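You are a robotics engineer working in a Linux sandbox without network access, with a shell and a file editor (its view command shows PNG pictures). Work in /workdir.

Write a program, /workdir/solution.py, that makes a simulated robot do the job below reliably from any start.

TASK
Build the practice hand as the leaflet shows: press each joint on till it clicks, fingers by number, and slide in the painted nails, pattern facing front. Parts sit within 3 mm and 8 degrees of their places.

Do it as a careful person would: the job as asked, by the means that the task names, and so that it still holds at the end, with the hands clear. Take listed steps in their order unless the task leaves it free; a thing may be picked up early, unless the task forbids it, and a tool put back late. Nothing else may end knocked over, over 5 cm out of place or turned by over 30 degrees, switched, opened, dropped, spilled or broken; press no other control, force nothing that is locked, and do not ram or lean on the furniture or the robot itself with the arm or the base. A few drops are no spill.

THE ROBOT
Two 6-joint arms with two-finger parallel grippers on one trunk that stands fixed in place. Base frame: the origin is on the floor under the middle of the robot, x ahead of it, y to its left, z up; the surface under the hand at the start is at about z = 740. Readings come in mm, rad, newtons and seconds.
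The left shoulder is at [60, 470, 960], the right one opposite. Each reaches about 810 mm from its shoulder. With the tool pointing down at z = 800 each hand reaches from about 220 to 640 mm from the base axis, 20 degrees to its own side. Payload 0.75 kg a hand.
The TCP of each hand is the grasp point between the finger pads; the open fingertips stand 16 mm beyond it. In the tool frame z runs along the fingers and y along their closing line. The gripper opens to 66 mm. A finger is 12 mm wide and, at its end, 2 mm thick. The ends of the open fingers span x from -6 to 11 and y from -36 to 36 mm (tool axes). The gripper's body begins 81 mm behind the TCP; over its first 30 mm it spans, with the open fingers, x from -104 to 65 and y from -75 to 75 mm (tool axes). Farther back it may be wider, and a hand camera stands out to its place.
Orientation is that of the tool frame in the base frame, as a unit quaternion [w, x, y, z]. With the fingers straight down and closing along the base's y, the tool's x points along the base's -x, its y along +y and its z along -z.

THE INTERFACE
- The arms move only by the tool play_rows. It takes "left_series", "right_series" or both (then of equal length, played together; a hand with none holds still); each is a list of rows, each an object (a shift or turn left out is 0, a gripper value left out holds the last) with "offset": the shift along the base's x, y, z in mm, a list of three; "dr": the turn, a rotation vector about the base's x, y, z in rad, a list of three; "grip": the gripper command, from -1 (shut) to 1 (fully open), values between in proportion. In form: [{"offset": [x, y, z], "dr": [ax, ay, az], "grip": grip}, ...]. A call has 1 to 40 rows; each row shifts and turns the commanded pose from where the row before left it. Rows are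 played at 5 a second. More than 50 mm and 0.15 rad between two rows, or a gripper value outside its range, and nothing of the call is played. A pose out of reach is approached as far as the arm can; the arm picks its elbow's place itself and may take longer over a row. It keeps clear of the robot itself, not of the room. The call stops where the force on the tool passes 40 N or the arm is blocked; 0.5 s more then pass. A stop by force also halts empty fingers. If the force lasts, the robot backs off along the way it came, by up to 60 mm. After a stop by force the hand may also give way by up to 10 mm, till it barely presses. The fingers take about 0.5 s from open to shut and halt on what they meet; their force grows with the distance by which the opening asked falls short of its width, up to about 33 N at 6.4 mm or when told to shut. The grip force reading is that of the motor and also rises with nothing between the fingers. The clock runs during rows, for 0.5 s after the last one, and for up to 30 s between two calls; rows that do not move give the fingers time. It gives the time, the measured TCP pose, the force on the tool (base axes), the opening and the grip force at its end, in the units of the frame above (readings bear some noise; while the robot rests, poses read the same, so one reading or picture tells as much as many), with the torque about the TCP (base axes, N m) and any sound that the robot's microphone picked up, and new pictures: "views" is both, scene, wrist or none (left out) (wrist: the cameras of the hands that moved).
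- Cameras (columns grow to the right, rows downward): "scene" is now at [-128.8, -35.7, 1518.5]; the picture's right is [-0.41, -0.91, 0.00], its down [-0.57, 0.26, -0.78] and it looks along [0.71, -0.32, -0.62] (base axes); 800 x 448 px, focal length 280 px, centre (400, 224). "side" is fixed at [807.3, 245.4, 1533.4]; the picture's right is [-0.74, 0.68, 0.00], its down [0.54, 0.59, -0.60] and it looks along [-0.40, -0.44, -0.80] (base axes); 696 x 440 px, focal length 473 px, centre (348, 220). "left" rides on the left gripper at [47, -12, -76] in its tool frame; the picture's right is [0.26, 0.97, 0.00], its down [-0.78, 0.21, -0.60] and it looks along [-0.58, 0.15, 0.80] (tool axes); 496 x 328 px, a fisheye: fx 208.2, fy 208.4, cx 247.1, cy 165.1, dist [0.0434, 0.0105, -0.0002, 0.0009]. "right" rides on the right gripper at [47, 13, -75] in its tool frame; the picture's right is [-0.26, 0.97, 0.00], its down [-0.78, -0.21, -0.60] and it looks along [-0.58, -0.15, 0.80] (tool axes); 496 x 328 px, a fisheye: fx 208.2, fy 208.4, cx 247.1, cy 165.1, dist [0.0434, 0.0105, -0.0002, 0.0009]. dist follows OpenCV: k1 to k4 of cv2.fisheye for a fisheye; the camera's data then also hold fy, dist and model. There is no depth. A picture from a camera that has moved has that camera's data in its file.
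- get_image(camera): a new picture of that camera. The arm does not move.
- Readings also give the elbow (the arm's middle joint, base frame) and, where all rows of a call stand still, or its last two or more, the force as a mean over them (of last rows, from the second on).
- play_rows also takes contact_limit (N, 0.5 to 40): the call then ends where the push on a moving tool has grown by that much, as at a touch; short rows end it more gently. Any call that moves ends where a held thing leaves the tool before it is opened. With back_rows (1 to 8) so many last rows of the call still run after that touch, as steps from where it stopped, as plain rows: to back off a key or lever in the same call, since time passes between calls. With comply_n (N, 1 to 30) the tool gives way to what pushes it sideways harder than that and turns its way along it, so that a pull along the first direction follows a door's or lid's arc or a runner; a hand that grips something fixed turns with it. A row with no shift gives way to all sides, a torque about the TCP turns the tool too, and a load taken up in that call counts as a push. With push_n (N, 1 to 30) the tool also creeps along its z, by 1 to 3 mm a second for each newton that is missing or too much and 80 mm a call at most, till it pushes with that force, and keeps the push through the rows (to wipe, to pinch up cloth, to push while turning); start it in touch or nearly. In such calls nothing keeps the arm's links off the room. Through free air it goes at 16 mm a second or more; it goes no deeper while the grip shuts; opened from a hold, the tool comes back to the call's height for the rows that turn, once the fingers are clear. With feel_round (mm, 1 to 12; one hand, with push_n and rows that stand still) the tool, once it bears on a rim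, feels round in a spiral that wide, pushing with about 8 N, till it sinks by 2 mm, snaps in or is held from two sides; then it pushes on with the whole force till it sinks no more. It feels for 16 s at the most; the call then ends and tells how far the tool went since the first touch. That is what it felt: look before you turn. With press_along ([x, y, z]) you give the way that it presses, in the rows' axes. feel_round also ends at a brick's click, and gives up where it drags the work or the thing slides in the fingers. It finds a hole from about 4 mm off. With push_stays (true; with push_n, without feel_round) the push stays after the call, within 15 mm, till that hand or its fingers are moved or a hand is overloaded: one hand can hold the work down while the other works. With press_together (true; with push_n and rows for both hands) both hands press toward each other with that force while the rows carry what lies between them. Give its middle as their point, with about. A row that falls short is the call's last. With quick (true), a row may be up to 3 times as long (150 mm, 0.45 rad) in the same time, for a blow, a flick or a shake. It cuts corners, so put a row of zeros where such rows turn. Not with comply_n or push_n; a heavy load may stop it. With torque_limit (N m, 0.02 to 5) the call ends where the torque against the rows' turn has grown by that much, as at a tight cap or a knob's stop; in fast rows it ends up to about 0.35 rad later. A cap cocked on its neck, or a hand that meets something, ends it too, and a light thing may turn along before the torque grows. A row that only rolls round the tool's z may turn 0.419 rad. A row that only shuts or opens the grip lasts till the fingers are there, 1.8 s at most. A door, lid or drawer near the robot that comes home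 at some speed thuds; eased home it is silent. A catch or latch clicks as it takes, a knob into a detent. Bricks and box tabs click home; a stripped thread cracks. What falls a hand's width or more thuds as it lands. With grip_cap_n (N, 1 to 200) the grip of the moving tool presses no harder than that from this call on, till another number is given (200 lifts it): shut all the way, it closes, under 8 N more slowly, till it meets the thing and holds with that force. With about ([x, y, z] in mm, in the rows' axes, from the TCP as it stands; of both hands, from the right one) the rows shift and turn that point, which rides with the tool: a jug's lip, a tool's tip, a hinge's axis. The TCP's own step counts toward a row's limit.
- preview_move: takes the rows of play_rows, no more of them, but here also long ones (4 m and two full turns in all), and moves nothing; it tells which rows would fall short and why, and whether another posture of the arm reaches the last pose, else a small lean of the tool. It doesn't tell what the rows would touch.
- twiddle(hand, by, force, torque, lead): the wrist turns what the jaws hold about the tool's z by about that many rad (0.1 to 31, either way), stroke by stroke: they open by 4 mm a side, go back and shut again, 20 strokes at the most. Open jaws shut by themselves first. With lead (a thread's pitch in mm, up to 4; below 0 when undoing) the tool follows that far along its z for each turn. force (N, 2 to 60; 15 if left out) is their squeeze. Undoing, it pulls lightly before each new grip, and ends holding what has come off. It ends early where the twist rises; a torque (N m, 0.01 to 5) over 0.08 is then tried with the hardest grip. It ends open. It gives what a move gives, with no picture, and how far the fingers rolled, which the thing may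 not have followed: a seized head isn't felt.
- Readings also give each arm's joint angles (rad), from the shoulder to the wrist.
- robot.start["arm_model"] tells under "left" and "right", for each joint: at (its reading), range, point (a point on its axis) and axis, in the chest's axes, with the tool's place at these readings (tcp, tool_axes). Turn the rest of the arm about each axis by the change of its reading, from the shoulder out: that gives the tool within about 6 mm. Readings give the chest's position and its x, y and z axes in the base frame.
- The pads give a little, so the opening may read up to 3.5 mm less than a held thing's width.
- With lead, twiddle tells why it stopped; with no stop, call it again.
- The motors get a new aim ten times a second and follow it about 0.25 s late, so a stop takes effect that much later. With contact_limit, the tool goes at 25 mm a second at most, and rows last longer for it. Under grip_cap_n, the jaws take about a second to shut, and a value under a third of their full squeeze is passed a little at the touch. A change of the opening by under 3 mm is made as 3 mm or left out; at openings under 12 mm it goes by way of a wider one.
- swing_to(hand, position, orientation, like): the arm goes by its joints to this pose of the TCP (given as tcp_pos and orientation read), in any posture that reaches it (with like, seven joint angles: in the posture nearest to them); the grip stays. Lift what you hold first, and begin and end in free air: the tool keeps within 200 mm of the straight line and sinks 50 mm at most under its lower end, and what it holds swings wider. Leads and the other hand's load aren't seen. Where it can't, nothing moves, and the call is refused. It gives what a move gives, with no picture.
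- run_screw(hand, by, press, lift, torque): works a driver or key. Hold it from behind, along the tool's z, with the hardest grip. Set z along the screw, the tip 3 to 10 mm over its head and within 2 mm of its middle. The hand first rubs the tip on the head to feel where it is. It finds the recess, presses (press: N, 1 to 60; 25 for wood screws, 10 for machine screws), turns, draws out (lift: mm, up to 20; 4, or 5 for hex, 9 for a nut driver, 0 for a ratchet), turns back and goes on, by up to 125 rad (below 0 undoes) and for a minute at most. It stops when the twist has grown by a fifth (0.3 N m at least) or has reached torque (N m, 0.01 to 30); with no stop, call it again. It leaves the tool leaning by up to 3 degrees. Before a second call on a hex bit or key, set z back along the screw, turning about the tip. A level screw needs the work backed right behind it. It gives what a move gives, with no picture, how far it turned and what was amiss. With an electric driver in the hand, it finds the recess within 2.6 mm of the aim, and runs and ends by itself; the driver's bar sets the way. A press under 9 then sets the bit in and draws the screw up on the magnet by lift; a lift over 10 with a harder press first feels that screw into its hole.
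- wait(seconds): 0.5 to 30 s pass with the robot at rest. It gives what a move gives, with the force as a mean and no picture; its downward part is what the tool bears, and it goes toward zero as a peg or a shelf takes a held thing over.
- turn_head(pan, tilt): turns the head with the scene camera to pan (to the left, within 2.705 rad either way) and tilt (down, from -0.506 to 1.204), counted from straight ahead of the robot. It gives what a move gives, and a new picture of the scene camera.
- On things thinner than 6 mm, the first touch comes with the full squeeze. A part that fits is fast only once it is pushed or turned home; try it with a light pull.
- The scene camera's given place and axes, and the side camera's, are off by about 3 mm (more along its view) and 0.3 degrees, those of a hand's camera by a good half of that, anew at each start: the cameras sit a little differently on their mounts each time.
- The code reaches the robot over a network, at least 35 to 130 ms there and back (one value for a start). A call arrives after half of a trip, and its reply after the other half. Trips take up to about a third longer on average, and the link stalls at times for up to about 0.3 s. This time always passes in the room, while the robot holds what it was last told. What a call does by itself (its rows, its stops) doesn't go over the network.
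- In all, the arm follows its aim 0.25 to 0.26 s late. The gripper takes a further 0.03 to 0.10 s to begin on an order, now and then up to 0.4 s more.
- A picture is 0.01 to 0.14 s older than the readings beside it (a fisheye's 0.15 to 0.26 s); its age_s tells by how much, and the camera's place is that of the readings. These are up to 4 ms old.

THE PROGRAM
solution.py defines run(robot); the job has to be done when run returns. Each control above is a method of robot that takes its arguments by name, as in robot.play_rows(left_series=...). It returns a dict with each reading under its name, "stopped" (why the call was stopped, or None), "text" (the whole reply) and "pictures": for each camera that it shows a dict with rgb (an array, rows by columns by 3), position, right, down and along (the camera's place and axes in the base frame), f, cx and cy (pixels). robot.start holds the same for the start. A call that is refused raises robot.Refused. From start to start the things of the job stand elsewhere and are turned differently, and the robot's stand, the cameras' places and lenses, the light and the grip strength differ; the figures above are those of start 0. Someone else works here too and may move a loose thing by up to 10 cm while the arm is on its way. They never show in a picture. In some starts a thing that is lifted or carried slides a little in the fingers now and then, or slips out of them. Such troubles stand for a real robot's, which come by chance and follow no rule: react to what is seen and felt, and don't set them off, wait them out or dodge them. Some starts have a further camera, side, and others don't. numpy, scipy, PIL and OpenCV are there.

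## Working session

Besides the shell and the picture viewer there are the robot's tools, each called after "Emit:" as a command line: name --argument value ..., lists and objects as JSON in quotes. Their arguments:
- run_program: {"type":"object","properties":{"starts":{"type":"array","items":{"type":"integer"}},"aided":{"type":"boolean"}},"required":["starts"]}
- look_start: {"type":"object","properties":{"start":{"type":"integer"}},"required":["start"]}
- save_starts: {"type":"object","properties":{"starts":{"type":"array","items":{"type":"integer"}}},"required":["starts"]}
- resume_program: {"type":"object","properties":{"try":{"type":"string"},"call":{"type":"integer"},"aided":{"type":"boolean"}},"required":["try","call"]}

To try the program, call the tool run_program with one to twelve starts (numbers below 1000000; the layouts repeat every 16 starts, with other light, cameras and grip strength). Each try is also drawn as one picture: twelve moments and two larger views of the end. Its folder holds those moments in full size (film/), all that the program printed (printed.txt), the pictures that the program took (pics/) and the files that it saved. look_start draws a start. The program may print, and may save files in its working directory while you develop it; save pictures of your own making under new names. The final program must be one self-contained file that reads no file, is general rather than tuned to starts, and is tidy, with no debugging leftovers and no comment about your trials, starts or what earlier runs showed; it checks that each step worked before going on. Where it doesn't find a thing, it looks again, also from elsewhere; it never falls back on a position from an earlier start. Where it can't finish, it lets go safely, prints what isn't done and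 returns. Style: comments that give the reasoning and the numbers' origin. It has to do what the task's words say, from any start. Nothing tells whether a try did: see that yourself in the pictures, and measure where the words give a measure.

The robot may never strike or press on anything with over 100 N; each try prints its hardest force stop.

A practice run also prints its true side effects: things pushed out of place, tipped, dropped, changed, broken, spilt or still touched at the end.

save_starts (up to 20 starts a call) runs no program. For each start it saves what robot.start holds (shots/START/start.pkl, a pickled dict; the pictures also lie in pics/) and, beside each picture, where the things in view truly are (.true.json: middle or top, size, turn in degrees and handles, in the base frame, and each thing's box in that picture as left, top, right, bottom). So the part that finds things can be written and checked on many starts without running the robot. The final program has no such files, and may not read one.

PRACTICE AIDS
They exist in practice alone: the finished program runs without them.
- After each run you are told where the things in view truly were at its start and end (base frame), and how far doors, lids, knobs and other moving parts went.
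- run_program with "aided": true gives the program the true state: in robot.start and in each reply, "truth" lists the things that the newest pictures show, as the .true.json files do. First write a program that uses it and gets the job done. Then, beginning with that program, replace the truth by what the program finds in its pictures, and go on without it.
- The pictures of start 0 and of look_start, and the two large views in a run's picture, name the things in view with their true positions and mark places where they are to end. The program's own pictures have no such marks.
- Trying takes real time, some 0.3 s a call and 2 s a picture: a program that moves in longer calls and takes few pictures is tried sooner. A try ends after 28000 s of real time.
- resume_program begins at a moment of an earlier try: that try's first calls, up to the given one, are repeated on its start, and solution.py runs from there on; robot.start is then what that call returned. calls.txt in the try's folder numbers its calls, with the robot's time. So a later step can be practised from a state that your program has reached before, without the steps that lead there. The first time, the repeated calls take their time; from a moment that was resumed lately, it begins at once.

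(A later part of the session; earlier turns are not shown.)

```bash
cd /workdir && cat src/k_job.py; cat src/h_bench.py
```

```text
# ---------------------------------------------------------------- the job

class Job(Hands):
    """The order of the work, and what is done when a step fails."""

    def __init__(self, robot):
        super().__init__(robot)
        # The leaflet's steps in their order. Seats and entries are measured on the parts.
        cuff = Joint('cuff', 0, self.stand, shift(z=18), 42)
        palm = Joint('palm', 0, self.stand, shift(z=40), 20)
        fingers = {n: Joint('finger', n, palm, shift(*PALM_SEAT[n]), PEG_HEIGHT) for n in COLOUR}
        # The tips go on from the lowest to the highest, so that none is in the jaws' way.
        rising = sorted(COLOUR, key=lambda n: PALM_SEAT[n][Z] + FINGER_LENGTH[n])
        tips = {n: Joint('tip', n, fingers[n], shift(z=FINGER_LENGTH[n]), PEG_HEIGHT) for n in rising}
        # Only the right hand reaches the rack, and the farther pockets are at the end of its reach.
        # So a nail may change hands in a nearer one, and the nearest is filled last.
        nails = [Joint('nail', n, tips[n], POCKET, 10) for n in (1, 2, 4, 3, 5)]
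        self.joints = [cuff, palm, *fingers.values(), *tips.values(), *nails]
        self.doubtful = []
        # Where a nail can stand meanwhile, and at what cost. A pocket's 4 degrees of play gain a hand 14 mm of reach.
        self.stations = {Joint('nail', n, tips[n], POCKET @ turn(Z, rad(askew)), 10, False): abs(askew) / 3
                         for n in COLOUR for askew in (0, -4, 4)}
        self.stations.update({Joint('nail', 0, self.board, shift(*slot) @ turn(Z, half), 10, False): 0
                              for slot in RACK_SLOTS for half in (0, np.pi)})

    def plan(self, part, joint, due=True):
        """A plan with all the free places where the part could be regrasped."""
        relief = self.relief([part])
        spots = shift(*np.transpose(SPOTS), TABLE)
        spots = spots[relief.gaps(spots, UP[None], [40])[0] > 0]
        within = [np.nonzero(norm(spots[:, :3, 3] - shoulder(arm.hand), axis=1) < 690)[0] for arm in self.arms]
        spots = spots[np.union1d(within[0][:4], within[1][:6])]    # a few in reach of each hand are enough
        # A nail can't stand on the table; cuff and palm are only laid down if they may have fallen over.
        ways = part.rests()[1:] if part.kind == 'nail' else part.rests()[:None if part.round or part.losses else 1]
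        rests = [spot @ turn(Z, yaw) @ way for spot in spots for yaw in rad(AROUND) for way in ways]
        rests = np.reshape(rests, (-1, 4, 4))
        rests = rests[relief.gaps(rests, part.cloud(8), [15])[0] > -2]
        choices = [(rest, 0) for rest in rests]
        if part.kind == 'nail':    # it is only laid down if it has been lying
            fallen = part.grasp['pinch'][0] if self.holder(part) else part.lying()
            others = [other.world() for other in self.parts if other.kind == 'nail' and other is not part]
            taken = [joint.world()] + others
            choices = choices * int(fallen) + [(station.world(), toll) for station, toll in self.stations.items() if (
                station.base() and all(norm((station.world() - pose)[:3, 3]) > 12 for pose in taken))]
        return Plan(self.arms, part, part.grasps, joint.world(), choices, relief, due)

    def joint_for(self, part):
        """Where a part belongs; for a tip that hasn't been felt yet, the last finger."""
        joints = [joint for joint in self.joints if joint.takes(part) and not joint.part]
        return next((joint for joint in joints if joint.number == part.made_for), joints[-1])

    def likeliest(self, joint):
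        """The loose part for a joint; the tips' holders are in the order of the fingers."""
        def doubts(part):
            off = norm((apply(self.board.pose, HOLDERS[5:]) - part.middle())[:, :2], axis=1)
            number = part.made_for or (off.argmin() + 1) * (off.min() < 4)
            return (part.refused.count(joint.number), number not in (0, joint.number), number != joint.number,
                    off[joint.number - 1])

        return min(filter(joint.takes, self.loose()), key=doubts, default=None)

    def carry(self, part, joint, due=True):
        """Takes a part to its joint, by way of the table if it needs another grasp; unless it is due, only so far."""
        for _ in range(5):
            plan = self.plan(part, joint, due)
            if not self.holder(part):
                self.pick(part, plan)
            arm = self.holder(part)
            place = plan.destination(arm, part.grasp)
            if place is None:
                self.let_go(part, arm)
                raise Trouble('the %s was in the jaws the wrong way' % part.name)
            if place is plan.seat:
                if Fitting(self, part, arm, joint).carry_out():
                    return
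                return self.carry(part, self.joint_for(part), False)
            if part.kind == 'nail' and place[Z, Z] > 0.7:
                station = min(self.stations, key=lambda station: norm(station.world() - place))
                Fitting(self, part, arm, station).carry_out()
            else:
                self.put_down(part, arm, place)
            if not due:
                return

    def free(self, part):
        """Moves aside the neighbour that keeps the jaws from a part, if there is one."""
        cost = tightness(self.arms, part, self.relief([part]))
        for other in sorted(self.loose(), key=lambda other: norm(other.middle() - part.middle())):
            if cost > 4 and other is not part and other.kind != 'nail' and norm(other.middle() - part.middle()) < 130:
                eased = tightness(self.arms, part, self.relief([part, other]))
                if eased + tightness(self.arms, other, self.relief([other])) < cost - 2:
                    note('blocker', other.name, cost, eased)    # DEV
                    return self.carry(other, self.joint_for(other), False)

    def fetch_early(self):
        """Puts in front the parts that the hand would have grown over by the time they are due."""
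        for part in self.loose():
            if part.round and norm((part.middle() - self.stand.world()[:3, 3])[:2]) < 170 and not part.fetched:
                earlier = self.joints[:self.joints.index(self.joint_for(part))]
                built = [apply(joint.world(), Part(joint.kind, joint.number).cloud(1.2)) for joint in earlier]
                gone = [other for other in self.loose() if any(joint.takes(other) for joint in earlier)]
                later = tightness(self.arms, part, self.relief([part] + gone, built))
                if later > 2.5 and tightness(self.arms, part, self.relief([part] + gone)) < later - 1:
                    note('early', part.name, later)    # DEV
                    self.free(part)
                    self.carry(part, self.joint_for(part), False)
                    part.fetched = True

    def left_on(self, joint):
        """A part that was left on a joint's peg without a click, or has gone missing and is seen to stand there."""
        there = [part for part in self.parts if part.parent is joint.base()]
        part = next(filter(joint.takes, there + self.missing), None) if joint.snaps else None
        if not part:
            return None
        sights, fits = self.face(), []
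        if part in there:
            self.lose(part)
        for sight in sights:
            sight.bodies = sight.fixtures + self.parts + [part]
        # So little of a peg is in a tip at its catch that the tip may lean to a side by 20 degrees.
        for height, lean in itertools.product((1.5, TIP_CATCH), (0, -8, 8, -16, 16)):
            guess = joint.world() @ shift(z=height) @ turn(Y, rad(lean))
            fit = fit_guess(sights, part, guess, spread((0.7, 0.5, 3), (2, 3, 4)))
            fit.share() > .4 and note('left on?', '%d/%d' % (fit.hits.sum(), fit.tried.sum()), untwist(inv(joint.world()) @ part.pose))    # DEV
            if fit.share() > FOUND:
                fits.append((fit.merit(), part.pose))
        if fits:
            part.parent = joint.base()
            part.pose = part.home = inv(part.parent.world()) @ max(fits, key=lambda pair: pair[0])[1]
            self.missing.remove(part)
            self.parts.append(part)
            return part

    def advance(self, joint):
        """One try at putting on the next part."""
        held = [part for part in self.parts if self.holder(part)]
        for part in held:
            due = joint.takes(part) and part.made_for in (0, joint.number)
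            self.carry(part, joint if due else self.joint_for(part), due)
        if held:
            return
        part = self.left_on(joint)
        if part:
            grasps = top_grasps(part) if joint.slides > 1 else part.grasps    # held by its top, it topples more easily
            plan = Plan(self.arms, part, grasps, part.world(), [], self.relief([part]))
            Fitting(self, part, self.seize(part, plan), joint, engaged=True).carry_out()
            return
        untried = [part for part in self.loose() if joint.takes(part) and joint.number not in part.refused]
        if any(part.last_seen is not None or joint.takes(part) and not untried for part in self.missing):
            self.search()
        if joint.kind in ('cuff', 'finger'):
            self.fetch_early()
        part = self.likeliest(joint)
        if not part:
            raise Trouble('the %s was not found' % joint.name)
        self.free(part)
        self.carry(part, joint)

    def recover(self):
        """After trouble, whatever has left the jaws is missing; a grasp that keeps giving trouble is given up."""
        for arm in self.arms:
            part = self.held(arm)
            arm.grip(0) if part else arm.play(STILL)
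            if part:
                part.troubles += 1
                if not grips(arm, part.grasp):
                    self.lose(part)
                elif part.troubles > 4:
                    self.let_go(part, arm)

    def attempt(self, step, *arguments, tries=1):
        """Tries a step up to so many times; tells if it went through. A ValueError is a fit without a solution."""
        for _ in range(tries):
            try:
                step(*arguments)
                return True
            except (Trouble, self.robot.Refused, ValueError) as trouble:
                print('Trouble:', trouble)
                note('TROUBLE', str(trouble))    # DEV
        return False

    def build(self):
        """Puts on what isn't on yet. A nail that can't be put in doesn't hold up the others."""
        for joint in self.joints:
            for _ in range(12):
                if joint.part:
                    break
                self.checkpoint(joint)    # DEV
                if not self.attempt(self.advance, joint):
                    self.attempt(self.recover)
            if not joint.part and joint.kind != 'nail':
                raise Trouble('the %s could not be put on' % joint.name)

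    def inspect(self):
        """Looks the hand over from the front with both cameras, for joints that aren't as they should be."""
        sights = self.face()
        for sight in sights:
            sight.bodies = sight.fixtures + self.parts
        self.doubtful = [joint for joint in self.joints if joint.part and not self.confirm(joint, sights)]

    def work(self):
        """Builds the hand, and puts in anew any nail that the last look finds wanting."""
        if not self.attempt(self.survey, tries=3):
            return
        for _ in range(3):
            self.build()
            self.attempt(self.inspect, tries=3)
            if all(joint.part for joint in self.joints):
                break

    def finish(self):
        """Lets go of whatever is still held, and takes the hands out of the way."""
        for arm in self.arms:
            if self.held(arm):
                self.attempt(self.let_go, self.held(arm), arm)
        for arm in self.arms:
            self.attempt(self.park, arm, tries=3)
        undone = [joint.name for joint in self.joints if not joint.part or joint in self.doubtful]
        print('Not done: ' + ', '.join(undone) if undone else 'The hand is built.')


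def run(robot):
    job = Job(robot)
    job.attempt(job.work)
    job.finish()


# ---------------------------------------------------------------- what is on the bench

def note(*things):    # DEV
    print(' ', *[t if isinstance(t, str) else np.round(np.array(t) * ([1, 1, 1, 57.3, 57.3, 57.3] if np.size(t) == 6 else 1), 1) for t in things])    # DEV


def describe(M):    # DEV
    z = M[:3, 2]    # DEV
    return 'az%d t%d%s%s' % (np.degrees(np.arctan2(z[1], z[0])), np.degrees(np.arccos(np.clip(-z[2], -1, 1))) + .5, 'H' if M[2, 0] > 0.05 else '', 's' if abs(M[2, 1]) > .1 else '')    # DEV


class Bench:
    """The arms, the kit and what else stands near it, as far as they have been seen."""

    def __init__(self, robot):
        self.robot = robot
        self.arms = [Arm(robot, hand) for hand in SIDE]
        self.board = Frame(np.eye(4), None, board_shapes())
        self.stand = Frame(np.eye(4), self.board, stand_shapes())
        self.parts = []
        self.missing = [Part('cuff'), Part('palm')] + [part for n in COLOUR for part in (
            Part('finger', n), Part('tip'), Part('nail', n))]
        self.clutter = TABLE + 110    # till it has been seen, the table is taken to be as high as the palm
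        self.cut = 0                  # how much lower it is taken to be than it looked
        self.overview = None          # the head's view in which the board was found
        self.lay_floor()

    def lay_floor(self):
        """The heights of everything but the kit."""
        places = Relief.places()
        floor = np.maximum(ground(self.board, places), np.ravel(self.clutter) - self.cut)
        floor[places[:, X] < 175] = 893             # the robot's own platform, measured
        floor[np.abs(places[:, Y]) > 590] = 1500    # the hands stay within the robot's width
        if self.overview:
            # The leaflet leans back somewhere behind the board; there is room there only round the parts.
            aside, behind, _ = apply(inv(self.board.pose), np.c_[places, floor]).T
            foot = 150.
            for x, y, _ in (apply(inv(self.board.pose), part.middle()) for part in self.parts):
                foot = np.maximum(foot, y + 24 - 0.15 * np.abs(aside - x))
            floor = np.maximum(floor, TABLE + 2.5 * (behind - foot))
        self.floor = floor.reshape(Relief.SIZE)

    def held(self, arm):
        return next((part for part in self.parts if part.parent is arm.tool), None)

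    def loose(self):
        return [part for part in self.parts if part.parent is None]

    def assembly(self):
        """The stand and what is fast on it; cuff and nails have too much play to tell its pose."""
        return [self.stand] + [part for part in self.parts
                               if self.stand in part.chain() and part.kind not in ('cuff', 'nail')]

    def landmarks(self):
        return [self.board] + self.assembly()

    def other(self, arm):
        return self.arms[arm is self.arms[0]]

    def lose(self, part):
        """The part has to be found anew."""
        part.attach(None)
        part.home, part.last_seen = None, part.middle()
        part.losses += 1
        self.parts.remove(part)
        self.missing.append(part)

    def doubt_clutter(self, part):
        """The clutter's heights err upward by up to 20 mm; near a part that they bar, they are cut down a little."""
        self.cut = np.minimum(self.cut + 5 * (norm(Relief.places() - part.middle()[:2], axis=1) < 150), 20)
        self.lay_floor()
        self.lose(part)

    def relief(self, without=(), clouds=()):
        """All that is on the bench but for some parts, and any further clouds of points."""
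        bodies = [body for body in [self.board, self.stand] + self.parts if body not in without and self.overview]
        return Relief(self.floor, [apply(body.world(), body.cloud(1.2)) for body in bodies] + list(clouds))

    def view(self, arm):
        bodies = [self.board, self.stand] + self.parts + arm.jaws + self.other(arm).jaws
        return View(arm.picture(), arm.camera, bodies, arm.tints)

    def sight(self, view, tints):
        return Sight(view, [self.board, self.stand], [jaw for arm in self.arms for jaw in arm.jaws], tints)

    def stand_may_slide(self, mm):
        """The stand is round, so pictures tell little of its turn till the palm is on."""
        return sliding(mm, mm if self.assembly()[1:] else mm / 15)

    def fit_tool(self, arm, view, stand_within):
        """The search is wide till the calibration has six postures to go by."""
        known = len(arm.sightings)
        if known:
            free = {arm.tool: spread(6, 2) if known < 6 else spread(1.5, 0.5),
                    self.stand: self.stand_may_slide(stand_within)}
            return Fit([view], self.landmarks(), free, *(((8, 5, 3, 2), 16) if known < 6 else ((6, 4, 3, 2), 0)))
        # Before its first picture the wrist may be some 4 degrees off, more than one fit can find.
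        fits = []
        for roll, spin in ((0, 0), (1, 0), (-1, 0), (0, 1), (0, -1), (1, -1), (-1, 1)):
            arm.tool.pose = arm.pose_at(arm.q + [0, 0, 0, 0.07 * roll, 0, 0.07 * spin])
            fits.append((Fit([view], self.landmarks(), {arm.tool: spread(12, 4)}, (10, 6, 4, 2), 30), arm.tool.pose))
            if fits[-1][0].share() > 0.8:
                break
        fit, arm.tool.pose = max(fits, key=lambda pair: pair[0].hits.sum())
        return fit

    def follow(self, view, bodies):
        """Looks for a thing that has been moved, by up to the 10 cm that the task warns of; tells if it was found."""
        thing, before, found = bodies[0], bodies[0].pose, []
        for x, y in sorted(zip(*grid(*[np.arange(-100, 101, 25)] * 2)), key=lambda offset: norm(offset)):
            thing.pose = before @ shift(x, y)
            fit = Fit([view], bodies, {thing: sliding(15, 10)}, (8, 5, 3, 2), 20)
            if fit.share() > FOUND and fit.hits.sum() > 40:
                found.append((fit.merit(), thing.pose))
                if fit.share() > 0.75:
                    break
        thing.pose = max(found, key=lambda pair: pair[0])[1] if found else before
        return bool(found)

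    def follow_board(self, view):
        """The board lies loose on the table, and what rests on it goes along."""
        before = self.board.pose
        riders = [part for part in self.loose() if ground(self.board, part.middle()[None, :2])[0] > TABLE]
        if self.follow(view, [self.board]):
            for part in riders:
                part.pose = self.board.pose @ inv(before) @ part.pose
            self.lay_floor()
            note('BOARD', step_between(before, self.board.pose))    # DEV

    def look(self, arm, stand_within=0.5):
        """Takes a picture and fits the tool's pose to it, and that of the stand, which may have slid."""
        view, tool, stand = self.view(arm), arm.tool.pose, self.stand.pose
        fit = self.fit_tool(arm, view, stand_within)
        # Where they should be in plain view, at least 50 % of the board's outline and 40 % of the stand's lie on edges.
        if len(arm.sightings) >= 6 and fit.hits[0] < 0.5 * fit.tried[0] - 12:
            arm.tool.pose, self.stand.pose = tool, stand
            note('board?', fit.hits, fit.tried)    # DEV
            self.follow_board(view)
            fit = self.fit_tool(arm, view, 3)
        if len(arm.sightings) >= 6 and fit.hits[1:].sum() < 0.4 * fit.tried[1:].sum() - 15:
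            arm.tool.pose, self.stand.pose = tool, stand
            note('stand?', fit.hits, fit.tried)    # DEV
            fit = self.fit_tool(arm, view, 3 if self.follow(view, self.assembly()) else stand_within)
        self.seen(arm, view, fit, tool)    # DEV
        if fit.share() > 0.5:
            arm.learn(fit.information(arm.tool))
        else:
            arm.tool.pose = tool
        return view

    def locate(self, views, part, prior, search=0, turns=(), least=FOUND):
        """Fits a part to views, also after each of some turns in its own axes; unless it is found, it stays put."""
        before, home, fits = part.pose, part.home, []

        def attempt(pose, back):
            part.home = None if fits else home
            fit = fit_guess(views, part, pose, prior(pose), search=search)
            # The farther a guess has turned, the more clearly it has to be better; a held part seldom turns at all.
            turned = min(1, norm(untwist(inv(before) @ part.pose)[3:]) / (np.pi / 2 if home is None else 0.5))
            fits.append((fit.merit() - turned * (10 + 0.2 * fit.tried.sum()) - 2 * bool(fits), fit, part.pose, back))
            return max(fits, key=lambda entry: entry[0])[1:]

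        fit, pose, back = attempt(before, None)
        hidden = fit.tried.sum() < 10 + 60 * min(fit.share(), 0.25)    # too little of it is in view to doubt it
        for some in () if hidden else turns:
            fit, pose, back = attempt(before @ some, inv(some))
        if back is not None:    # that guess may only have had more luck in finding the place
            fit, pose, _ = attempt(pose @ back, None)
        found = fit.share() >= least
        part.pose = pose    # DEV
        self.located(views, part, fits, fit, before)    # DEV
        part.pose = pose if found else before
        part.home = pose if found and home is not None and fit is not fits[0][1] else home
        return found or hidden

    def locate_resting(self, view, part, earlier=()):
        """Which way round the part is, is judged with earlier sights of it; where it is, by the view alone."""
        if part.kind == 'nail' and not part.lying():    # seen edge on it is faint, and its slot leaves it little room
            return self.locate([view], part, lambda pose: leeway(pose, 2, 1, 0.4), 6, least=0.35)

        def prior(pose):
            if not part.round or holder_under(self.board, pose[:3, 3]) is not None:
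                return leeway(pose, 2, 3 if part.round else 5, 0.4)
            pitch = np.r_[0, 0, 0, np.cross(pose[Z, :3], UP)] / rad(1.5)    # a single view tells little of it
            return leeway(pose, 2, 8 if abs(pose[Z, Z]) < 0.7 else 20, 0.4) + np.outer(pitch, pitch)

        turns = part.lookalikes() if part.round else [turn(Z, np.pi)] * (part.kind == 'cuff')    # only its hole tells
        if earlier and turns:
            for sight in earlier:
                sight.bodies = sight.fixtures + self.parts
            self.locate([view, *earlier], part, prior, 12, turns)
        found = self.locate([view], part, prior, 12, () if earlier else turns)
        if found and part.kind == 'cuff' and part.losses and upside_down(view, part):
            note('flipped')    # DEV
            part.pose = part.pose @ part.lookalikes()[2]
        part.settle(ground(self.board, part.middle()[None, :2])[0])
        return found

    def locate_load(self, views, part, doubt=False):
        """Fits how the part lies in the jaws; it may have slid along them, swung between them or been set square."""
        if self.locate(views, part, part.in_jaws, 0, part.lookalikes() if doubt and part.round else ()):
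            return True
        turns = list(turn(Y, rad([-45, -30, -15, 15, 30, 45])))
        if part.grasp['makeshift']:
            turns += list(turn(Z, rad([-45, -30, -15, 15, 30, 45])))
        pads = inv(part.pose) @ shift(PAD_MIDDLE, 0, 12 if part.grasp['makeshift'] else 8)
        swings = pads @ turns @ inv(pads)
        return self.locate(views, part, lambda pose: spread((5, 0.5, 5), (4, 10, 6), pose), 24, swings)

    def check_loose(self, sight):
        """Gives up the loose parts whose colour is missing where they should be in plain view."""
        for part in self.loose():
            if part.kind != 'nail':
                points = apply(part.world(), part.solids[0].cloud(8) * 0.6 + 0.4 * part.solids[0].middle)
                hues, _, weight = sight.sample(points)
                owner = sight.cast(unit(apply(inv(sight.frame.world()), points)), self.parts)[2]
                plain = (weight > 0.6) & (owner == self.parts.index(part)) & ~(glossed(hues) & (part.kind == 'palm'))
                if plain.mean() > 0.6 and shows(hues[plain], HUES[part.paint]).mean() < 0.15:
                    note('gone', part.name, part.middle())    # DEV
                    self.lose(part)

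    def seen(self, *a): pass    # DEV
    def located(self, *a): pass    # DEV
    def checkpoint(self, *a): pass    # DEV
```

```bash
cd /workdir && cat src/f_parts.py; cat dev/rig.py; cat dev/t151.py; nproc
```

```text
# ---------------------------------------------------------------- parts and their grasps

PAD_MIDDLE = 3.5    # of the pointed pads, along the tool's x
JAW_ROOM = 9.       # the jaws open by so much more than a part's width
# pose: of the tool in the part's axes; risk: the cost of holding the part so; pressing: that of pressing it on so;
# makeshift: above 0, the cost of a grasp in which a lying part may turn, good only for moving it;
# pinch: 1 where the ends of the jaws are to rest on the ground.
GRASP = np.dtype([('pose', float, (4, 4))] + [(name, float) for name in (
    'width', 'opening', 'risk', 'pressing', 'makeshift', 'pinch')])
TILTS = (0, 15, 30, 37, 45, 52, 60, 75, 90, 105, 120, 135)
AROUND = np.arange(0, 360, 15)


def grasp_family(width, azimuths, tilts, heights, depths, x=0., risk=0.):
    """Grasps across a part's axis; depth is how far along the jaws the axis lies.

    Pressing wants the camera on the low side, where it sees the joint, and a deep, low, steep grip.
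    """
    azimuth, tilt, roll, height, depth = grid(azimuths, tilts, (0, 180), heights, depths)
    grasps = np.zeros(len(tilt), GRASP)
    grasps['pose'] = shift(x, 0, height) @ leaning(azimuth, tilt, roll) @ shift(-PAD_MIDDLE, 0, -depth)
    cost = ((tilt - 25) / 40) ** 2 + roll * tilt / 3000 + (depth - min(depths)) / 8 + (height - min(heights)) / 40
    grasps['pressing'] = np.where(tilt < 90, cost, np.inf)
    grasps['width'], grasps['opening'], grasps['risk'] = width, min(width + JAW_ROOM, OPEN), risk
    return grasps


def makeshift_grasps(part, fine=False):
    """Grasps from above with the very ends of the jaws, to get a lying finger or tip out of a tight place."""
    across = grid((0, -15, 15, -30, 30, -45, 45), np.linspace(7, part.trunk - 7, 4), (0,))
    by_ends = grid((-70, 70, 90) + (-80, -60, 60, 80) * fine, (part.length / 2,), (-4, 0, 4))
    askew, along, aside = np.hstack([across, by_ends])
    k, flip, pitch, lean, room = grid(np.arange(len(askew)), (0, 180), np.arange(-60, 61, 5 if fine else 10),
                                      (0, -12, 12) + (-17, -6, 6, 17) * fine, (JAW_ROOM, 5))
    askew, along, aside = rad(askew[k]), along[k], aside[k]
    pose = part.world()
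    heading = np.arctan2(pose[Y, Z], pose[X, Z])
    tools = (shift(*(pose[:3, 3] + np.outer(along, pose[:3, Z])).T) @ turn(Z, heading + askew + rad(flip))
             @ turn(X, rad(lean)) @ shift(x=aside) @ leaning(0, pitch) @ shift(-PAD_MIDDLE, 0, -13))
    sine, cosine = np.abs(np.sin(askew)), np.cos(askew) + 1e-3
    grasps = np.zeros(len(k), GRASP)
    grasps['pose'], grasps['pressing'] = inv(pose) @ tools, np.inf
    grasps['width'] = np.round(np.minimum((18 + 10 * sine) / cosine, part.length * sine + 18 * cosine))
    grasps['opening'] = grasps['width'] + room
    grasps['makeshift'] = (0.1 + sine + np.abs(aside) / 8 + (JAW_ROOM - room) / 4 + np.abs(lean) / 40
                           + np.abs(along - part.trunk / 2) / 40 + (pitch / 100) ** 2)
    grasps['makeshift'] += (part.kind == 'tip') * (along > 23)    # its crown tapers, and is only 8 mm thick
    return grasps[grasps['opening'] <= OPEN]


def pinches():
    """Grasps of a fallen nail by its edges or, just to move it, by its ends.

    It is only 2 mm high, so both jaws have to touch the ground; their ends are 12 mm wide.
    """
    face, spin, pitch = grid((-90, 90), (0, 90, 180, 270), (-32, -25, -18, -10, 0, 10, 18, 25, 32))
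    by_ends = spin % 180 == 0
    grasps = np.zeros(len(face), GRASP)
    grasps['pose'] = (shift(z=np.where(by_ends, 19, 29)) @ turn(X, rad(face)) @ turn(Z, rad(spin)) @ shift(z=-0.9)
                      @ leaning(0, pitch) @ shift(-PAD_MIDDLE - 6 * np.sign(pitch), 0, -16))
    camera_high, downward = grasps['pose'][:, Z, X] > 0, -grasps['pose'][:, Z, Z]    # once the nail is upright
    grasps['pressing'] = np.where(downward > 0.15, 1.5 * camera_high + 1 - downward, np.inf)
    grasps['width'], grasps['pinch'], grasps['risk'] = np.where(by_ends, 38, 12), 1, 1.5 + (pitch / 25) ** 4 / 2
    grasps['opening'] = grasps['width'] + JAW_ROOM
    return grasps


def top_grasps(part):
    """Grasps for pressing a part harder than the pads' friction can, which gives out from about 33 N on.

    The lower corner of the jaws wedges on the slope of a tip's crown, or rests on the shoulder beside a peg. The
    usual grasps remain as a last resort.
    """
    height, y, thick, wide = (32.3, 1.5, 9.5, 15.5) if part.kind == 'tip' else (part.trunk + 4, 0, 6.4, 9)
    grasps = np.concatenate([grasp_family(width, azimuths, TILTS[1:7], (height,), (15,), x)
                             for x in ((PALM_SEAT[3][X], PALM_SEAT[4][X]) if part.kind == 'palm' else (0,))
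                             for width, azimuths in ((thick, (0, 180)), (wide, (90, 270)))])
    grasps['pose'] = shift(y=y) @ grasps['pose'] @ shift(x=3.5 * np.sign(grasps['pose'][:, Z, X]))
    usual = part.grasps.copy()
    usual['pressing'] += 8
    return np.r_[grasps, usual]


def shapes_of(kind, number):
    if kind in ('finger', 'nail'):
        return {'finger': finger_shapes, 'nail': nail_shapes}[kind](number)
    return {'cuff': cuff_shapes, 'palm': palm_shapes, 'tip': tip_shapes}[kind]()


@functools.lru_cache(None)
def grasps_of(kind, length):
    """All grasps of a kind of part; the widths are those of its shapes, and a nail is held by its free end."""
    if kind == 'cuff':    # the last two are for one that has landed upside down
        families = [grasp_family(width, azimuths, tilts, (height,), (8,), risk=risk)
                    for tilts, height in ((TILTS, 13), (180 - np.array(TILTS[:7]), 8.7))
                    for width, azimuths, risk in ((41.3, (0, 180), 0), (57.1, (90, 270), 0.4))]
    elif kind == 'palm':
        # Lying, it is too wide for the jaws but at its oval wrist and across two pegs; by these it can be stood up.
        families = [grasp_family(34.5, (90, 270), TILTS[2:7], (93.5,), (11,), x, risk=1.5 + abs(x) / 20)
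                    for x in (-25.5, 0, 25.5)]
        for family in families:
            family['pressing'] = np.inf
        families += [grasp_family(width, (90 + askew, 270 + askew), TILTS[8:], (3,), (8,), risk=2 + abs(askew) / 30)
                     for askew, width in ((0, 57), (15, 56), (-15, 56), (30, 53), (-30, 53))]
        families += [grasp_family(27.5, (0, 180), TILTS[:7], (68,), (4,), x, risk=abs(x) / 20) for x in (-25, 0, 25)]
    elif kind == 'nail':
        families = [grasp_family(2, (0, 180), TILTS[:8] + (68, 85), (32,), (10,)), pinches()]
    else:
        families = [grasp_family(18.3, AROUND, TILTS, (14, 20) if length < 40 else (14, 22, length - 18), (5, 11))]
    grasps = np.concatenate(families)
    if kind == 'tip':    # it is squarish, and may roll toward its flats unseen as the jaws shut
        off_flats = np.abs(2 * grasps['pose'][:, X, Y] * grasps['pose'][:, Y, Y])
        grasps['pressing'] += 3 * off_flats
        grasps['risk'] += 0.4 * off_flats
    if kind == 'palm':    # the only part that is large enough to reach the hand or its camera
        hand = np.vstack([hand_points(OPEN)[1], (47, 0, -70)])
        solids = Frame(None, None, palm_shapes()).solids
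        room = [min(solid.distance(apply(pose, hand)).min() for solid in solids) for pose in grasps['pose']]
        grasps = grasps[np.array(room) > 10]
    return grasps


class Part(Frame):
    """A part of the kit, wherever it is."""

    def __init__(self, kind, number=0):
        super().__init__(np.eye(4), None, shapes_of(kind, number))
        self.kind, self.number = kind, number
        self.name = kind + (' %d' % number if number else '')
        self.paint = {'cuff': 'green', 'nail': COLOUR.get(number)}.get(kind, 'skin')
        self.round = kind in ('finger', 'tip')
        self.length = max(solid.points[:, Z].max() for solid in self.solids)
        self.trunk = self.length - PEG_HEIGHT * (kind in ('finger', 'palm'))
        self.grasps = grasps_of(kind, self.length)
        self.grasp = None     # the one it is held by
        self.shunned = []     # poses of the tool, in its axes, that have failed
        self.made_for = 0     # the finger that a tip has been felt to belong to
        self.refused = []     # the fingers that it has not fitted
        self.fetched = False
        self.troubles = 0     # since it was last taken
        self.losses = 0       # how often it has gone missing
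        self.last_seen = None

    def middle(self):
        return apply(self.world(), (0, 0, self.trunk / 2))

    def lying(self):
        return abs(self.world()[Z, Z]) < 0.7

    def settle(self, floor=TABLE):
        """A small part lies flat on the floor unless it is clearly propped up; a nail's roll is too hard to see."""
        if not self.lying() or self.kind in ('cuff', 'palm'):
            return
        if not self.round:
            self.pose = self.pose @ turn(Z, -np.arctan(self.pose[Z, X] / self.pose[Z, Y]))
        middle, axis = self.middle(), self.pose[:3, Z]
        flat = twist(np.r_[0, 0, 0, np.cross(UP, axis) * axis[Z] * (abs(axis[Z]) < 0.08)])
        raised = max(middle[Z], floor + self.rests()[1][Z, 3]) if self.round else middle[Z]
        self.pose = shift(*middle[:2], raised) @ flat @ shift(*-middle) @ self.pose

    def in_jaws(self, pose):
        """What is known of its pose in the jaws: it can't move across them, and a flat nail can only swing."""
        askew = 1.2 if self.kind == 'nail' and not self.grasp['pinch'] else 4
        rolling = np.diag([0, 0, 0, 0, 0, rad(6) ** 2 * self.round])
        return np.linalg.inv(np.linalg.inv(spread((1.5, 0.5, 1.5), (askew, 5, askew), pose)) + rolling)

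    def revise_grasp(self):
        """If it has turned or slid in the jaws by more than they set it square, that is its grasp from now on."""
        off = untwist(self.pose @ self.grasp['pose'][0])
        if norm(off[:3]) > 4 or norm(off[3:]) > rad(8):
            self.grasp['pose'], self.home = inv(self.pose), self.pose
            self.grasp['pressing'] += norm(off[:3]) / 5 + 3 * norm(off[3:]) if norm(off[3:]) < 0.5 else np.inf

    def rests(self):
        """How it can rest on a level top at the origin: standing, face down, face up and, the cuff, upside down."""
        lying = turn(X, np.pi / 2) @ shift(z=-self.trunk / 2)
        raised = shift(z=max(solid.points[:, Y].max() for solid in self.solids))
        if self.kind == 'palm':    # each face tapers by 5 degrees, from 31 mm below its middle on
            raised = raised @ shift(z=-2.7) @ turn(X, rad(5))
        inverted = [shift(z=self.trunk) @ turn(Y, np.pi)] * (self.kind == 'cuff')
        return [np.eye(4), raised @ lying, raised @ turn(Y, np.pi) @ lying] + inverted

    def rolls(self):
        """Turns about its axis after which it lies as well; a tip is flat-sided."""
        return turn(Z, rad(np.arange(0, 360, 90 if self.kind == 'tip' else 180)))

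    def lookalikes(self):
        """Turns about its middle after which it looks much the same."""
        middle = shift(z=self.trunk / 2)
        turns = [turn(axis, np.pi) for axis in (Z, X, Y)]
        if self.round:
            turns += list(turn(Z, rad([-135, -90, -50, -25, 25, 50, 90, 135])))
        return [middle @ some @ inv(middle) for some in turns]


def grips(arm, grasp):
    """Whether the shut jaws are as far apart as a grasp is wide; the pads give by up to 3.5 mm."""
    if grasp['makeshift'][0]:
        return arm.width > 5
    return max(0.3, grasp['width'][0] - 4) < arm.width < grasp['width'][0] + 4


# ---------------------------------------------------------------- choosing grasps

REGRASP = 2.5    # the cost of putting a part down and taking it anew


def holding_cost(arm, places, grasps, relief, coarse=False):
    """For each pose of a part and each grasp, the cost of taking or leaving it there: by joints and room."""
    upward = np.einsum('pi,gij->pgj', places[:, Z, :3], grasps['pose'][:, :3, :3])    # in the tool's axes
    unfit = (np.abs(places[:, Z, Z, None]) > 0.7) & (grasps['makeshift'] > 0)
    # Slanting jaws would tip a standing part, and past 17 degrees the lower one can't get under a lying one.
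    place, grasp = np.nonzero((np.abs(upward[..., Y]) < 0.3) & (upward[..., Z] < -0.05) & ~unfit)
    costs = np.full(upward.shape[:2], np.inf)
    if len(place):
        tools = shift(z=2.5 * grasps['pinch'][grasp]) @ places[place] @ grasps['pose'][grasp]
        left = spare(arm.joints_for(tools))
        if not coarse:
            left = np.minimum(left, spare(arm.joints_for(shift(z=45) @ tools)) + 0.05)
        for opening in np.unique(grasps['opening']):
            these = (left > 0) & (grasps['opening'][grasp] == opening)
            costs[place[these], grasp[these]] = (1.5 * np.clip(1 - left[these] / 0.25, 0, 1) ** 2
                                                 + relief.cost(tools[these], opening, coarse))
    return costs + 8 * upward[..., Y] ** 2 + grasps['risk']


def pressing_cost(arm, seat, grasps, relief):
    """The same for pressing a part on.

    A nearly straight elbow moves in jerks, and at a nearly straight wrist the force readings go wild.
    """
    costs = grasps['pressing'].copy()
    some = np.isfinite(costs)
    if some.any():
        q, above = (arm.joints_for(shift(z=up) @ seat @ grasps['pose'][some]) for up in (0, 35))
        costs[some] += (holding_cost(arm, seat[None], grasps[some], relief)[0] + 2 * np.clip(1.1 - q[:, 2], 0, 1)
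                        + 4 * np.clip(0.85 - above[:, 2], 0, 1) + 4 * np.clip(0.6 - q[:, 4], 0, 1))
    return costs


def taking_cost(arms, part, grasps, relief):
    """For each arm and grasp, the cost of taking a part where it is."""
    costs = np.array([holding_cost(arm, part.world()[None], grasps, relief)[0] for arm in arms]) + grasps['makeshift']
    if not part.lying():
        costs[:, grasps['pinch'] > 0] = np.inf
    for pose in part.shunned:
        off = untwist(inv(pose) @ grasps['pose'])
        costs += 1.5 * ((norm(off[:, :3], axis=1) < 20) & (norm(off[:, 3:], axis=1) < 0.35))
    return costs


def tightness(arms, part, relief):
    """The cost of the easiest way to get hold of a part."""
    cost = taking_cost(arms, part, part.grasps, relief).min()
    if cost > 1 and part.round and part.lying():
        cost = min(cost, taking_cost(arms, part, makeshift_grasps(part), relief).min())
    return cost


class Plan:
    """The cheapest way to bring a part to its seat, by way of the given resting poses, each with its toll, if need be.

    Unless it is due, the part is only brought as far as the first of these.
    """

    def __init__(self, arms, part, grasps, seat, rests, relief, due=True):
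        self.arms, self.part, self.grasps, self.seat, self.relief, self.due = arms, part, grasps, seat, relief, due
        self.rests = np.reshape([pose for pose, _ in rests], (-1, 4, 4))
        self.tolls = np.array([toll for _, toll in rests])
        self.pressing = np.array([pressing_cost(arm, seat, grasps, relief) for arm in arms])

    def resting_cost(self, arm, rests, grasps, coarse=False):
        costs = holding_cost(arm, shift(z=2) @ rests, grasps, self.relief, coarse)
        if self.part.kind == 'nail':    # it has to be fitted into its upright rests
            for k in np.nonzero(rests[:, Z, Z] > 0.7)[0]:
                costs[k] = pressing_cost(arm, rests[k], grasps, self.relief)
        return costs

    def by_rests(self):
        """The cost from each resting pose on, and from each grasp by way of one; with up to three regrasps."""
        resting = np.array([self.resting_cost(arm, self.rests, self.grasps, True) for arm in self.arms])
        onward = np.inf
        taking = np.where((self.rests[:, Z, Z, None] > 0.7) & (self.grasps['pinch'] > 0), np.inf, resting)
        for _ in range(3):
            values = REGRASP + self.tolls + (taking + np.minimum(self.pressing, onward)[:, None]).min((0, 2))
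            onward = (resting + values[:, None]).min(1, initial=np.inf)
        return values, onward

    def first_grasp(self):
        """Cost, arm and grasp for taking the part where it is."""
        grasps = self.grasps
        taking = taking_cost(self.arms, self.part, grasps, self.relief)
        total = taking + (self.pressing if self.due else np.inf)
        if total.min() > REGRASP + 0.5:
            total = np.minimum(total, taking + self.by_rests[1])
        for fine in (False, True):    # a makeshift grasp takes two regrasps, so it is only sought if all else is dearer
            if total.min() > 2 * REGRASP + 1 + 3 * fine and self.part.round and self.part.lying():
                makeshift = makeshift_grasps(self.part, fine)
                taking = taking_cost(self.arms, self.part, makeshift, self.relief)
                grasps, total = np.r_[grasps, makeshift], np.c_[total, taking + 2 * REGRASP + 1]
        arm, grasp = np.unravel_index(total.argmin(), total.shape)
        return total.min(), self.arms[arm], grasps[grasp:grasp + 1].copy()

    def destination(self, arm, grasp):
        """Where to bring the part as it lies in the jaws: the seat, a resting pose or nowhere."""
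        direct = pressing_cost(arm, self.seat, grasp, self.relief)[0] if self.due else np.inf
        if direct <= REGRASP + self.pressing.min() + 1 < np.inf:
            return self.seat
        rests, values = self.rests, np.minimum(self.by_rests[0], 50)
        total = self.resting_cost(arm, rests, grasp)[:, 0] + values
        if self.part.round and not np.isfinite(total).any():    # as a last resort it is laid down rolled to one side
            lying, rolls = np.abs(rests[:, Z, Z]) < 0.7, turn(Z, rad(np.arange(15, 180, 15)))
            rests, values = (rests[lying, None] @ rolls).reshape(-1, 4, 4), np.repeat(values[lying], len(rolls))
            total = self.resting_cost(arm, rests, grasp)[:, 0] + values + 5 - 2 * np.abs(rests[:, Z, Y])
        least = total.min(initial=np.inf)
        if np.isfinite(min(direct, least)):
            return self.seat if direct <= least else rests[total.argmin()]
from dbg import *
import sol,traceback
KIND={'cuff':'cuff','palm':'palm','fingertip':'tip','finger':'finger','thumb':'finger','nail':'nail'}
def fmt(t):
    if isinstance(t,str): return t
    return str(np.round(np.array(t,float)*([1,1,1,57.3,57.3,57.3] if np.size(t)==6 else 1),1))
def log(*things):
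    with open('notes.txt','a') as f: f.write('[%d] '%R[0].n+' '.join(fmt(t) for t in things if not (isinstance(t,str) and not t))+'\n')
R=[None];sol.note=log
class Quiet(Spy):
    def __getattr__(s,k):
        if k.startswith('__'): raise AttributeError(k)
        def f(**kw):
            r=getattr(s._r,k)(**kw);s.n+=1
            ex=[l[:170] for l in r['text'].split('\n') if l and not l.startswith(('left_','right_','time_s','chest','head','left joints','right joints','truth','stops so far','pictures','taken'))]
            if ex or r.get('stopped'): log('TEXT',str(ex),str(r.get('stopped'))[:40])
            if r.get('truth'): s.truth=r['truth']
            with open('calls.pkl','ab') as g: pickle.dump((s.n,k,kw,{a:b for a,b in r.items() if a not in('pictures','text')}),g)
            return r
        return f
def bname(s,b): return getattr(b,'name','board' if b is s.board else 'stand' if b is s.stand else 'jaw%d'%(1 if b.solids[0].middle[1]>0 else -1))
class Rig(Job):
    def view(s,arm):
        v=super().view(arm);v.file='pics/%03d_%s.png'%(s.robot.n,arm.hand);return v
    def trace(s,tag,V,fitted):
        with open('trace.pkl','ab') as f:
            pickle.dump((s.robot.n,tag,[(getattr(v,'file',None),v.frame.world(),[(bname(s,b),b.world(),b in fitted) for b in v.bodies]) for v in V]),f)
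    def seen(s,arm,view,fit,before):
        V=view if isinstance(view,list) else [view];s.trace('look',V,fit.bodies)
        log('   look',arm.hand[0],' '.join('%s %d/%d'%(bname(s,b).replace(' ','')[:7],h,t) for b,h,t in zip(fit.bodies,fit.hits,fit.tried) if t>5),step_between(before,arm.tool.pose),'stand',untwist(s.stand.pose)[[0,1,5]]*[1,1,57.3])
    def located(s,views,part,fits,fit,before):
        s.trace('locate',views,[part])
        log('   locate',part.name,'%d/%d'%(fit.hits.sum(),fit.tried.sum()),'' if fit.share()>=FOUND else 'FAILED',untwist(inv(before)@part.pose),str([int(f[0]) for f in fits]) if fits[1:] else '')
    def checkpoint(s,joint):
        r=s.robot;s.call=r.n;log('=====',joint.name,'t=%d'%s.arms[0].reply['time_s'])
        bodies=s.parts+s.missing;G=[p.grasps for p in bodies];f=s.floor
        for a in s.arms+[s]: a.robot=None
        for p in bodies: p.grasps=None;p.clouds={}
        s.floor=None;s.overview=True;s.board.clouds={};s.stand.clouds={}
        pickle.dump(s,open('s%04d.pkl'%r.n,'wb'));s.floor=f
        for a in s.arms+[s]: a.robot=r
        for p,g in zip(bodies,G): p.grasps=g
def spotline(J): return ', '.join('%s %d %.2f'%(n,m,sh) for n,(m,sh,M) in sorted(J.items(),key=lambda x:-x[1][0])[:4])
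def told(s,spot,J): log('   spot',spot,spotline(J))
Search.told=told
def load_state(path):
    s=pickle.load(open('/workdir/runs/'+path,'rb'))
    for p in s.parts+s.missing:
        q=Part(p.kind,p.number);p.grasps,p.shapes,p.solids,p.length=q.grasps,q.shapes,q.solids,q.length
        for k,v in vars(q).items(): vars(p).setdefault(k,v)
        if vars(p).pop('fixed',False): p.home=p.pose
    if isinstance(s.stations,list):
        s.stations={Joint('nail',j.number,j.onto,j.seat@turn(Z,rad(a)),10,False):abs(a)/3 for j in s.stations for a in ((0,-4,4) if j.number else (0,))}
    for f in [j for a in s.arms for j in zip(a.jaws,(1,-1))]: f[0].shapes=f[0].solids=jaw_shapes(f[1]);f[0].clouds={}
    for j in s.joints+list(s.stations): vars(j).setdefault('slides',0)
    vars(s).setdefault('doubtful',[]);vars(s).setdefault('overview',True);vars(s).setdefault('cut',0)
    for p in s.parts+s.missing:
        if p.grasp is not None and 'pinch' not in p.grasp.dtype.names:
            g=np.zeros(1,GRASP)
            for k in p.grasp.dtype.names: g[k]=p.grasp[k]
            p.grasp=g
    for a in s.arms:
        vars(a).setdefault('squeeze',200)
        if 'casts' in vars(a): a.tints=a.casts
    for a in s.arms:
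        for f in [a.tool,a.camera]+a.jaws+[s.board,s.stand]: vars(f).setdefault('home',None)
    s.lay_floor();return s
def resume(robot,path):
    robot=R[0]=Quiet(robot);s=load_state(path);robot.n=s.call
    for a in s.arms+[s]: a.robot=robot
    for a in s.arms: a.take(robot.start)
    return s
def go(robot,path=None,until=None,most=4):
    t=time.time()
    if path: job=resume(robot,path)
    else: R[0]=Quiet(robot);job=Rig(R[0])
    class Done(Exception): pass
    cp=Rig.checkpoint;count={}
    def checkpoint(s,j):
        cp(s,j);count[j.name]=count.get(j.name,0)+1
        if j.name==until or count[j.name]>(most.get(j.name,10) if isinstance(most,dict) else most): raise Done
    Rig.checkpoint=checkpoint
    try:
        if path: job.survey=lambda:None;Rig.survey=lambda s:None;del job.survey
        job.attempt(job.work);job.finish()
    except Done: print('stopped early')
    except Exception: print(traceback.format_exc()[-900:])
    print('calls',R[0].n,'real %d s'%(time.time()-t),'cpu %d'%time.process_time())
def dropping(numbers):
    "opens the jaws part way along the first carry of these nails"
    todo=dict(numbers)
    def go_(s,arm,pose,at_least=0.):
        p=s.held(arm)
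        if p and p.kind=='nail' and p.number in todo:
            u=todo.pop(p.number);up,across=way_to(arm,pose,s.relief([p],[arm_cloud(s.other(arm))]),apply(p.pose,p.cloud(4)),at_least)
            Q=np.array([arm.q]+up+across);run=np.r_[0,np.cumsum(norm(np.diff(Q,axis=0),axis=1))];k=np.searchsorted(run,u*run[-1])
            arm.follow(list(Q[1:k])+[np.array([np.interp(u*run[-1],run,c) for c in Q.T])]);arm.grip(30);log('DROPPED',p.name,p.middle());raise Stopped('dropped on purpose')
        return Job.go(s,arm,pose,at_least)
    Rig.go=go_
def dropping_any(counts,seed,lift=0):
    "opens the jaws part way along the carries of these parts to their seats"
    todo=dict(counts);rng=np.random.default_rng(seed)
    def go_(s,arm,pose,at_least=0.):
        p=s.held(arm)
        if p and todo.get(p.name,0)>0 and (pose@p.pose)[2,3]>790 and at_least==0:
            todo[p.name]-=1
            u=rng.uniform(.15,1);up,across=way_to(arm,pose,s.relief([p],[arm_cloud(s.other(arm))]),apply(p.pose,p.cloud(4)),at_least)
            Q=np.array([arm.q]+up+across);run=np.r_[0,np.cumsum(norm(np.diff(Q,axis=0),axis=1))];k=np.searchsorted(run,u*run[-1])
            path=list(Q[1:k])+[np.array([np.interp(u*run[-1],run,c) for c in Q.T])]
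            # the jaws open while the arm still moves
            play=arm.play
            def play2(steps,opening=None,**o):
                rows=[{'offset':np.round(t[:3],3).tolist(),'dr':np.round(t[3:],5).tolist()} for t in steps][-40:]
                rows[max(0,len(rows)-7)]['grip']=1.
                arm.take(s.robot.play_rows(**{arm.hand+'_series':rows}))
            arm.play=play2
            try: arm.follow(path)
            finally: del arm.play
            arm.slack=np.zeros(6);log('DROPPED',p.name,'u=%.2f'%u,p.middle());raise Stopped('dropped on purpose')
        return Job.go(s,arm,pose,at_least)
    Rig.go=go_
def keep_sights():
    def fm(s,sights):
        if any(p.losses for p in s.missing):
            S=[(v.file,v.frame.pose,[b.pose for b in v.fixtures[2:]]) for v in sights]
            pickle.dump((S,s.board.pose,s.stand.pose,[(p.name,p.world()) for p in s.parts],[(p.name,p.pose) for p in s.missing],s.robot.truth),open('f%04d.pk'%s.robot.n,'wb'))
        Job.find_missing(s,sights)
    Rig.find_missing=fm
from t146 import *
def sight(job,path,cam):
    p=pic_file(path);arm=[a for a in job.arms if a.hand in path][0]
    return Sight(View(p,Frame(cam),[],arm.tints),[job.board,job.stand],[],arm.tints)
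def pics(run):
    C=[]
    with open(f'/workdir/runs/{run}/calls.pkl','rb') as f:
        while True:
            try: C.append(pickle.load(f))
            except EOFError: break
    N=[c[0] for c in C if c[2].get('views')=='wrist'];F=[f for f in sorted(glob.glob(f'/workdir/runs/{run}/pics/*.png')) if '/000_' not in f and ('left' in f or 'right' in f)]
    return dict(zip(N[::-1],F[::-1])),C
def case(run,state,calls):
    job=load_state(f'{run}/{state}.pkl');M,C=pics(run);T={n:V for n,tag,V in traces(run) if tag=='look'}
    S=[sight(job,M[n],T[n][0][1]) for n in calls]
    for name,pose,_ in T[calls[-1]][0][2]:
        if name=='stand': job.stand.pose=inv(job.stand.parent.world())@pose if job.stand.parent else pose
    job.face=lambda:S
    print([ (t['centre'],t.get('yaw_deg',t.get('turn'))) for c in C if c[0]==calls[-1] for t in c[3].get('truth',[]) if 'tip' in t['name'] and t['centre'][2]>800])
    return job,S
if __name__=='__main__':
    I=[]
    for run,state,calls in(('075_start107','s0653',(656,659)),('075_start107','s0806',(809,812)),('073_start107','s0510',(513,516))):
        job,S=case(run,state,calls);j=[j for j in job.joints if j.name=='tip 1'][0]
        t=time.time();p=Job.left_on(job,j);print(p and untwist(inv(j.world())@p.world())*[1,1,1,57,57,57],time.time()-t)
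        for s in S:
            u=s.project(apply(inv(s.frame.world()),j.world()[:3,3][None]))[0]
            I.append(draw(s,[p] if p else [],5,(u[0]-32,u[1]-24,u[0]+32,u[1]+56))[:395,:315])
    cv2.imwrite('/workdir/v/a.png',np.hstack(I))
2
```

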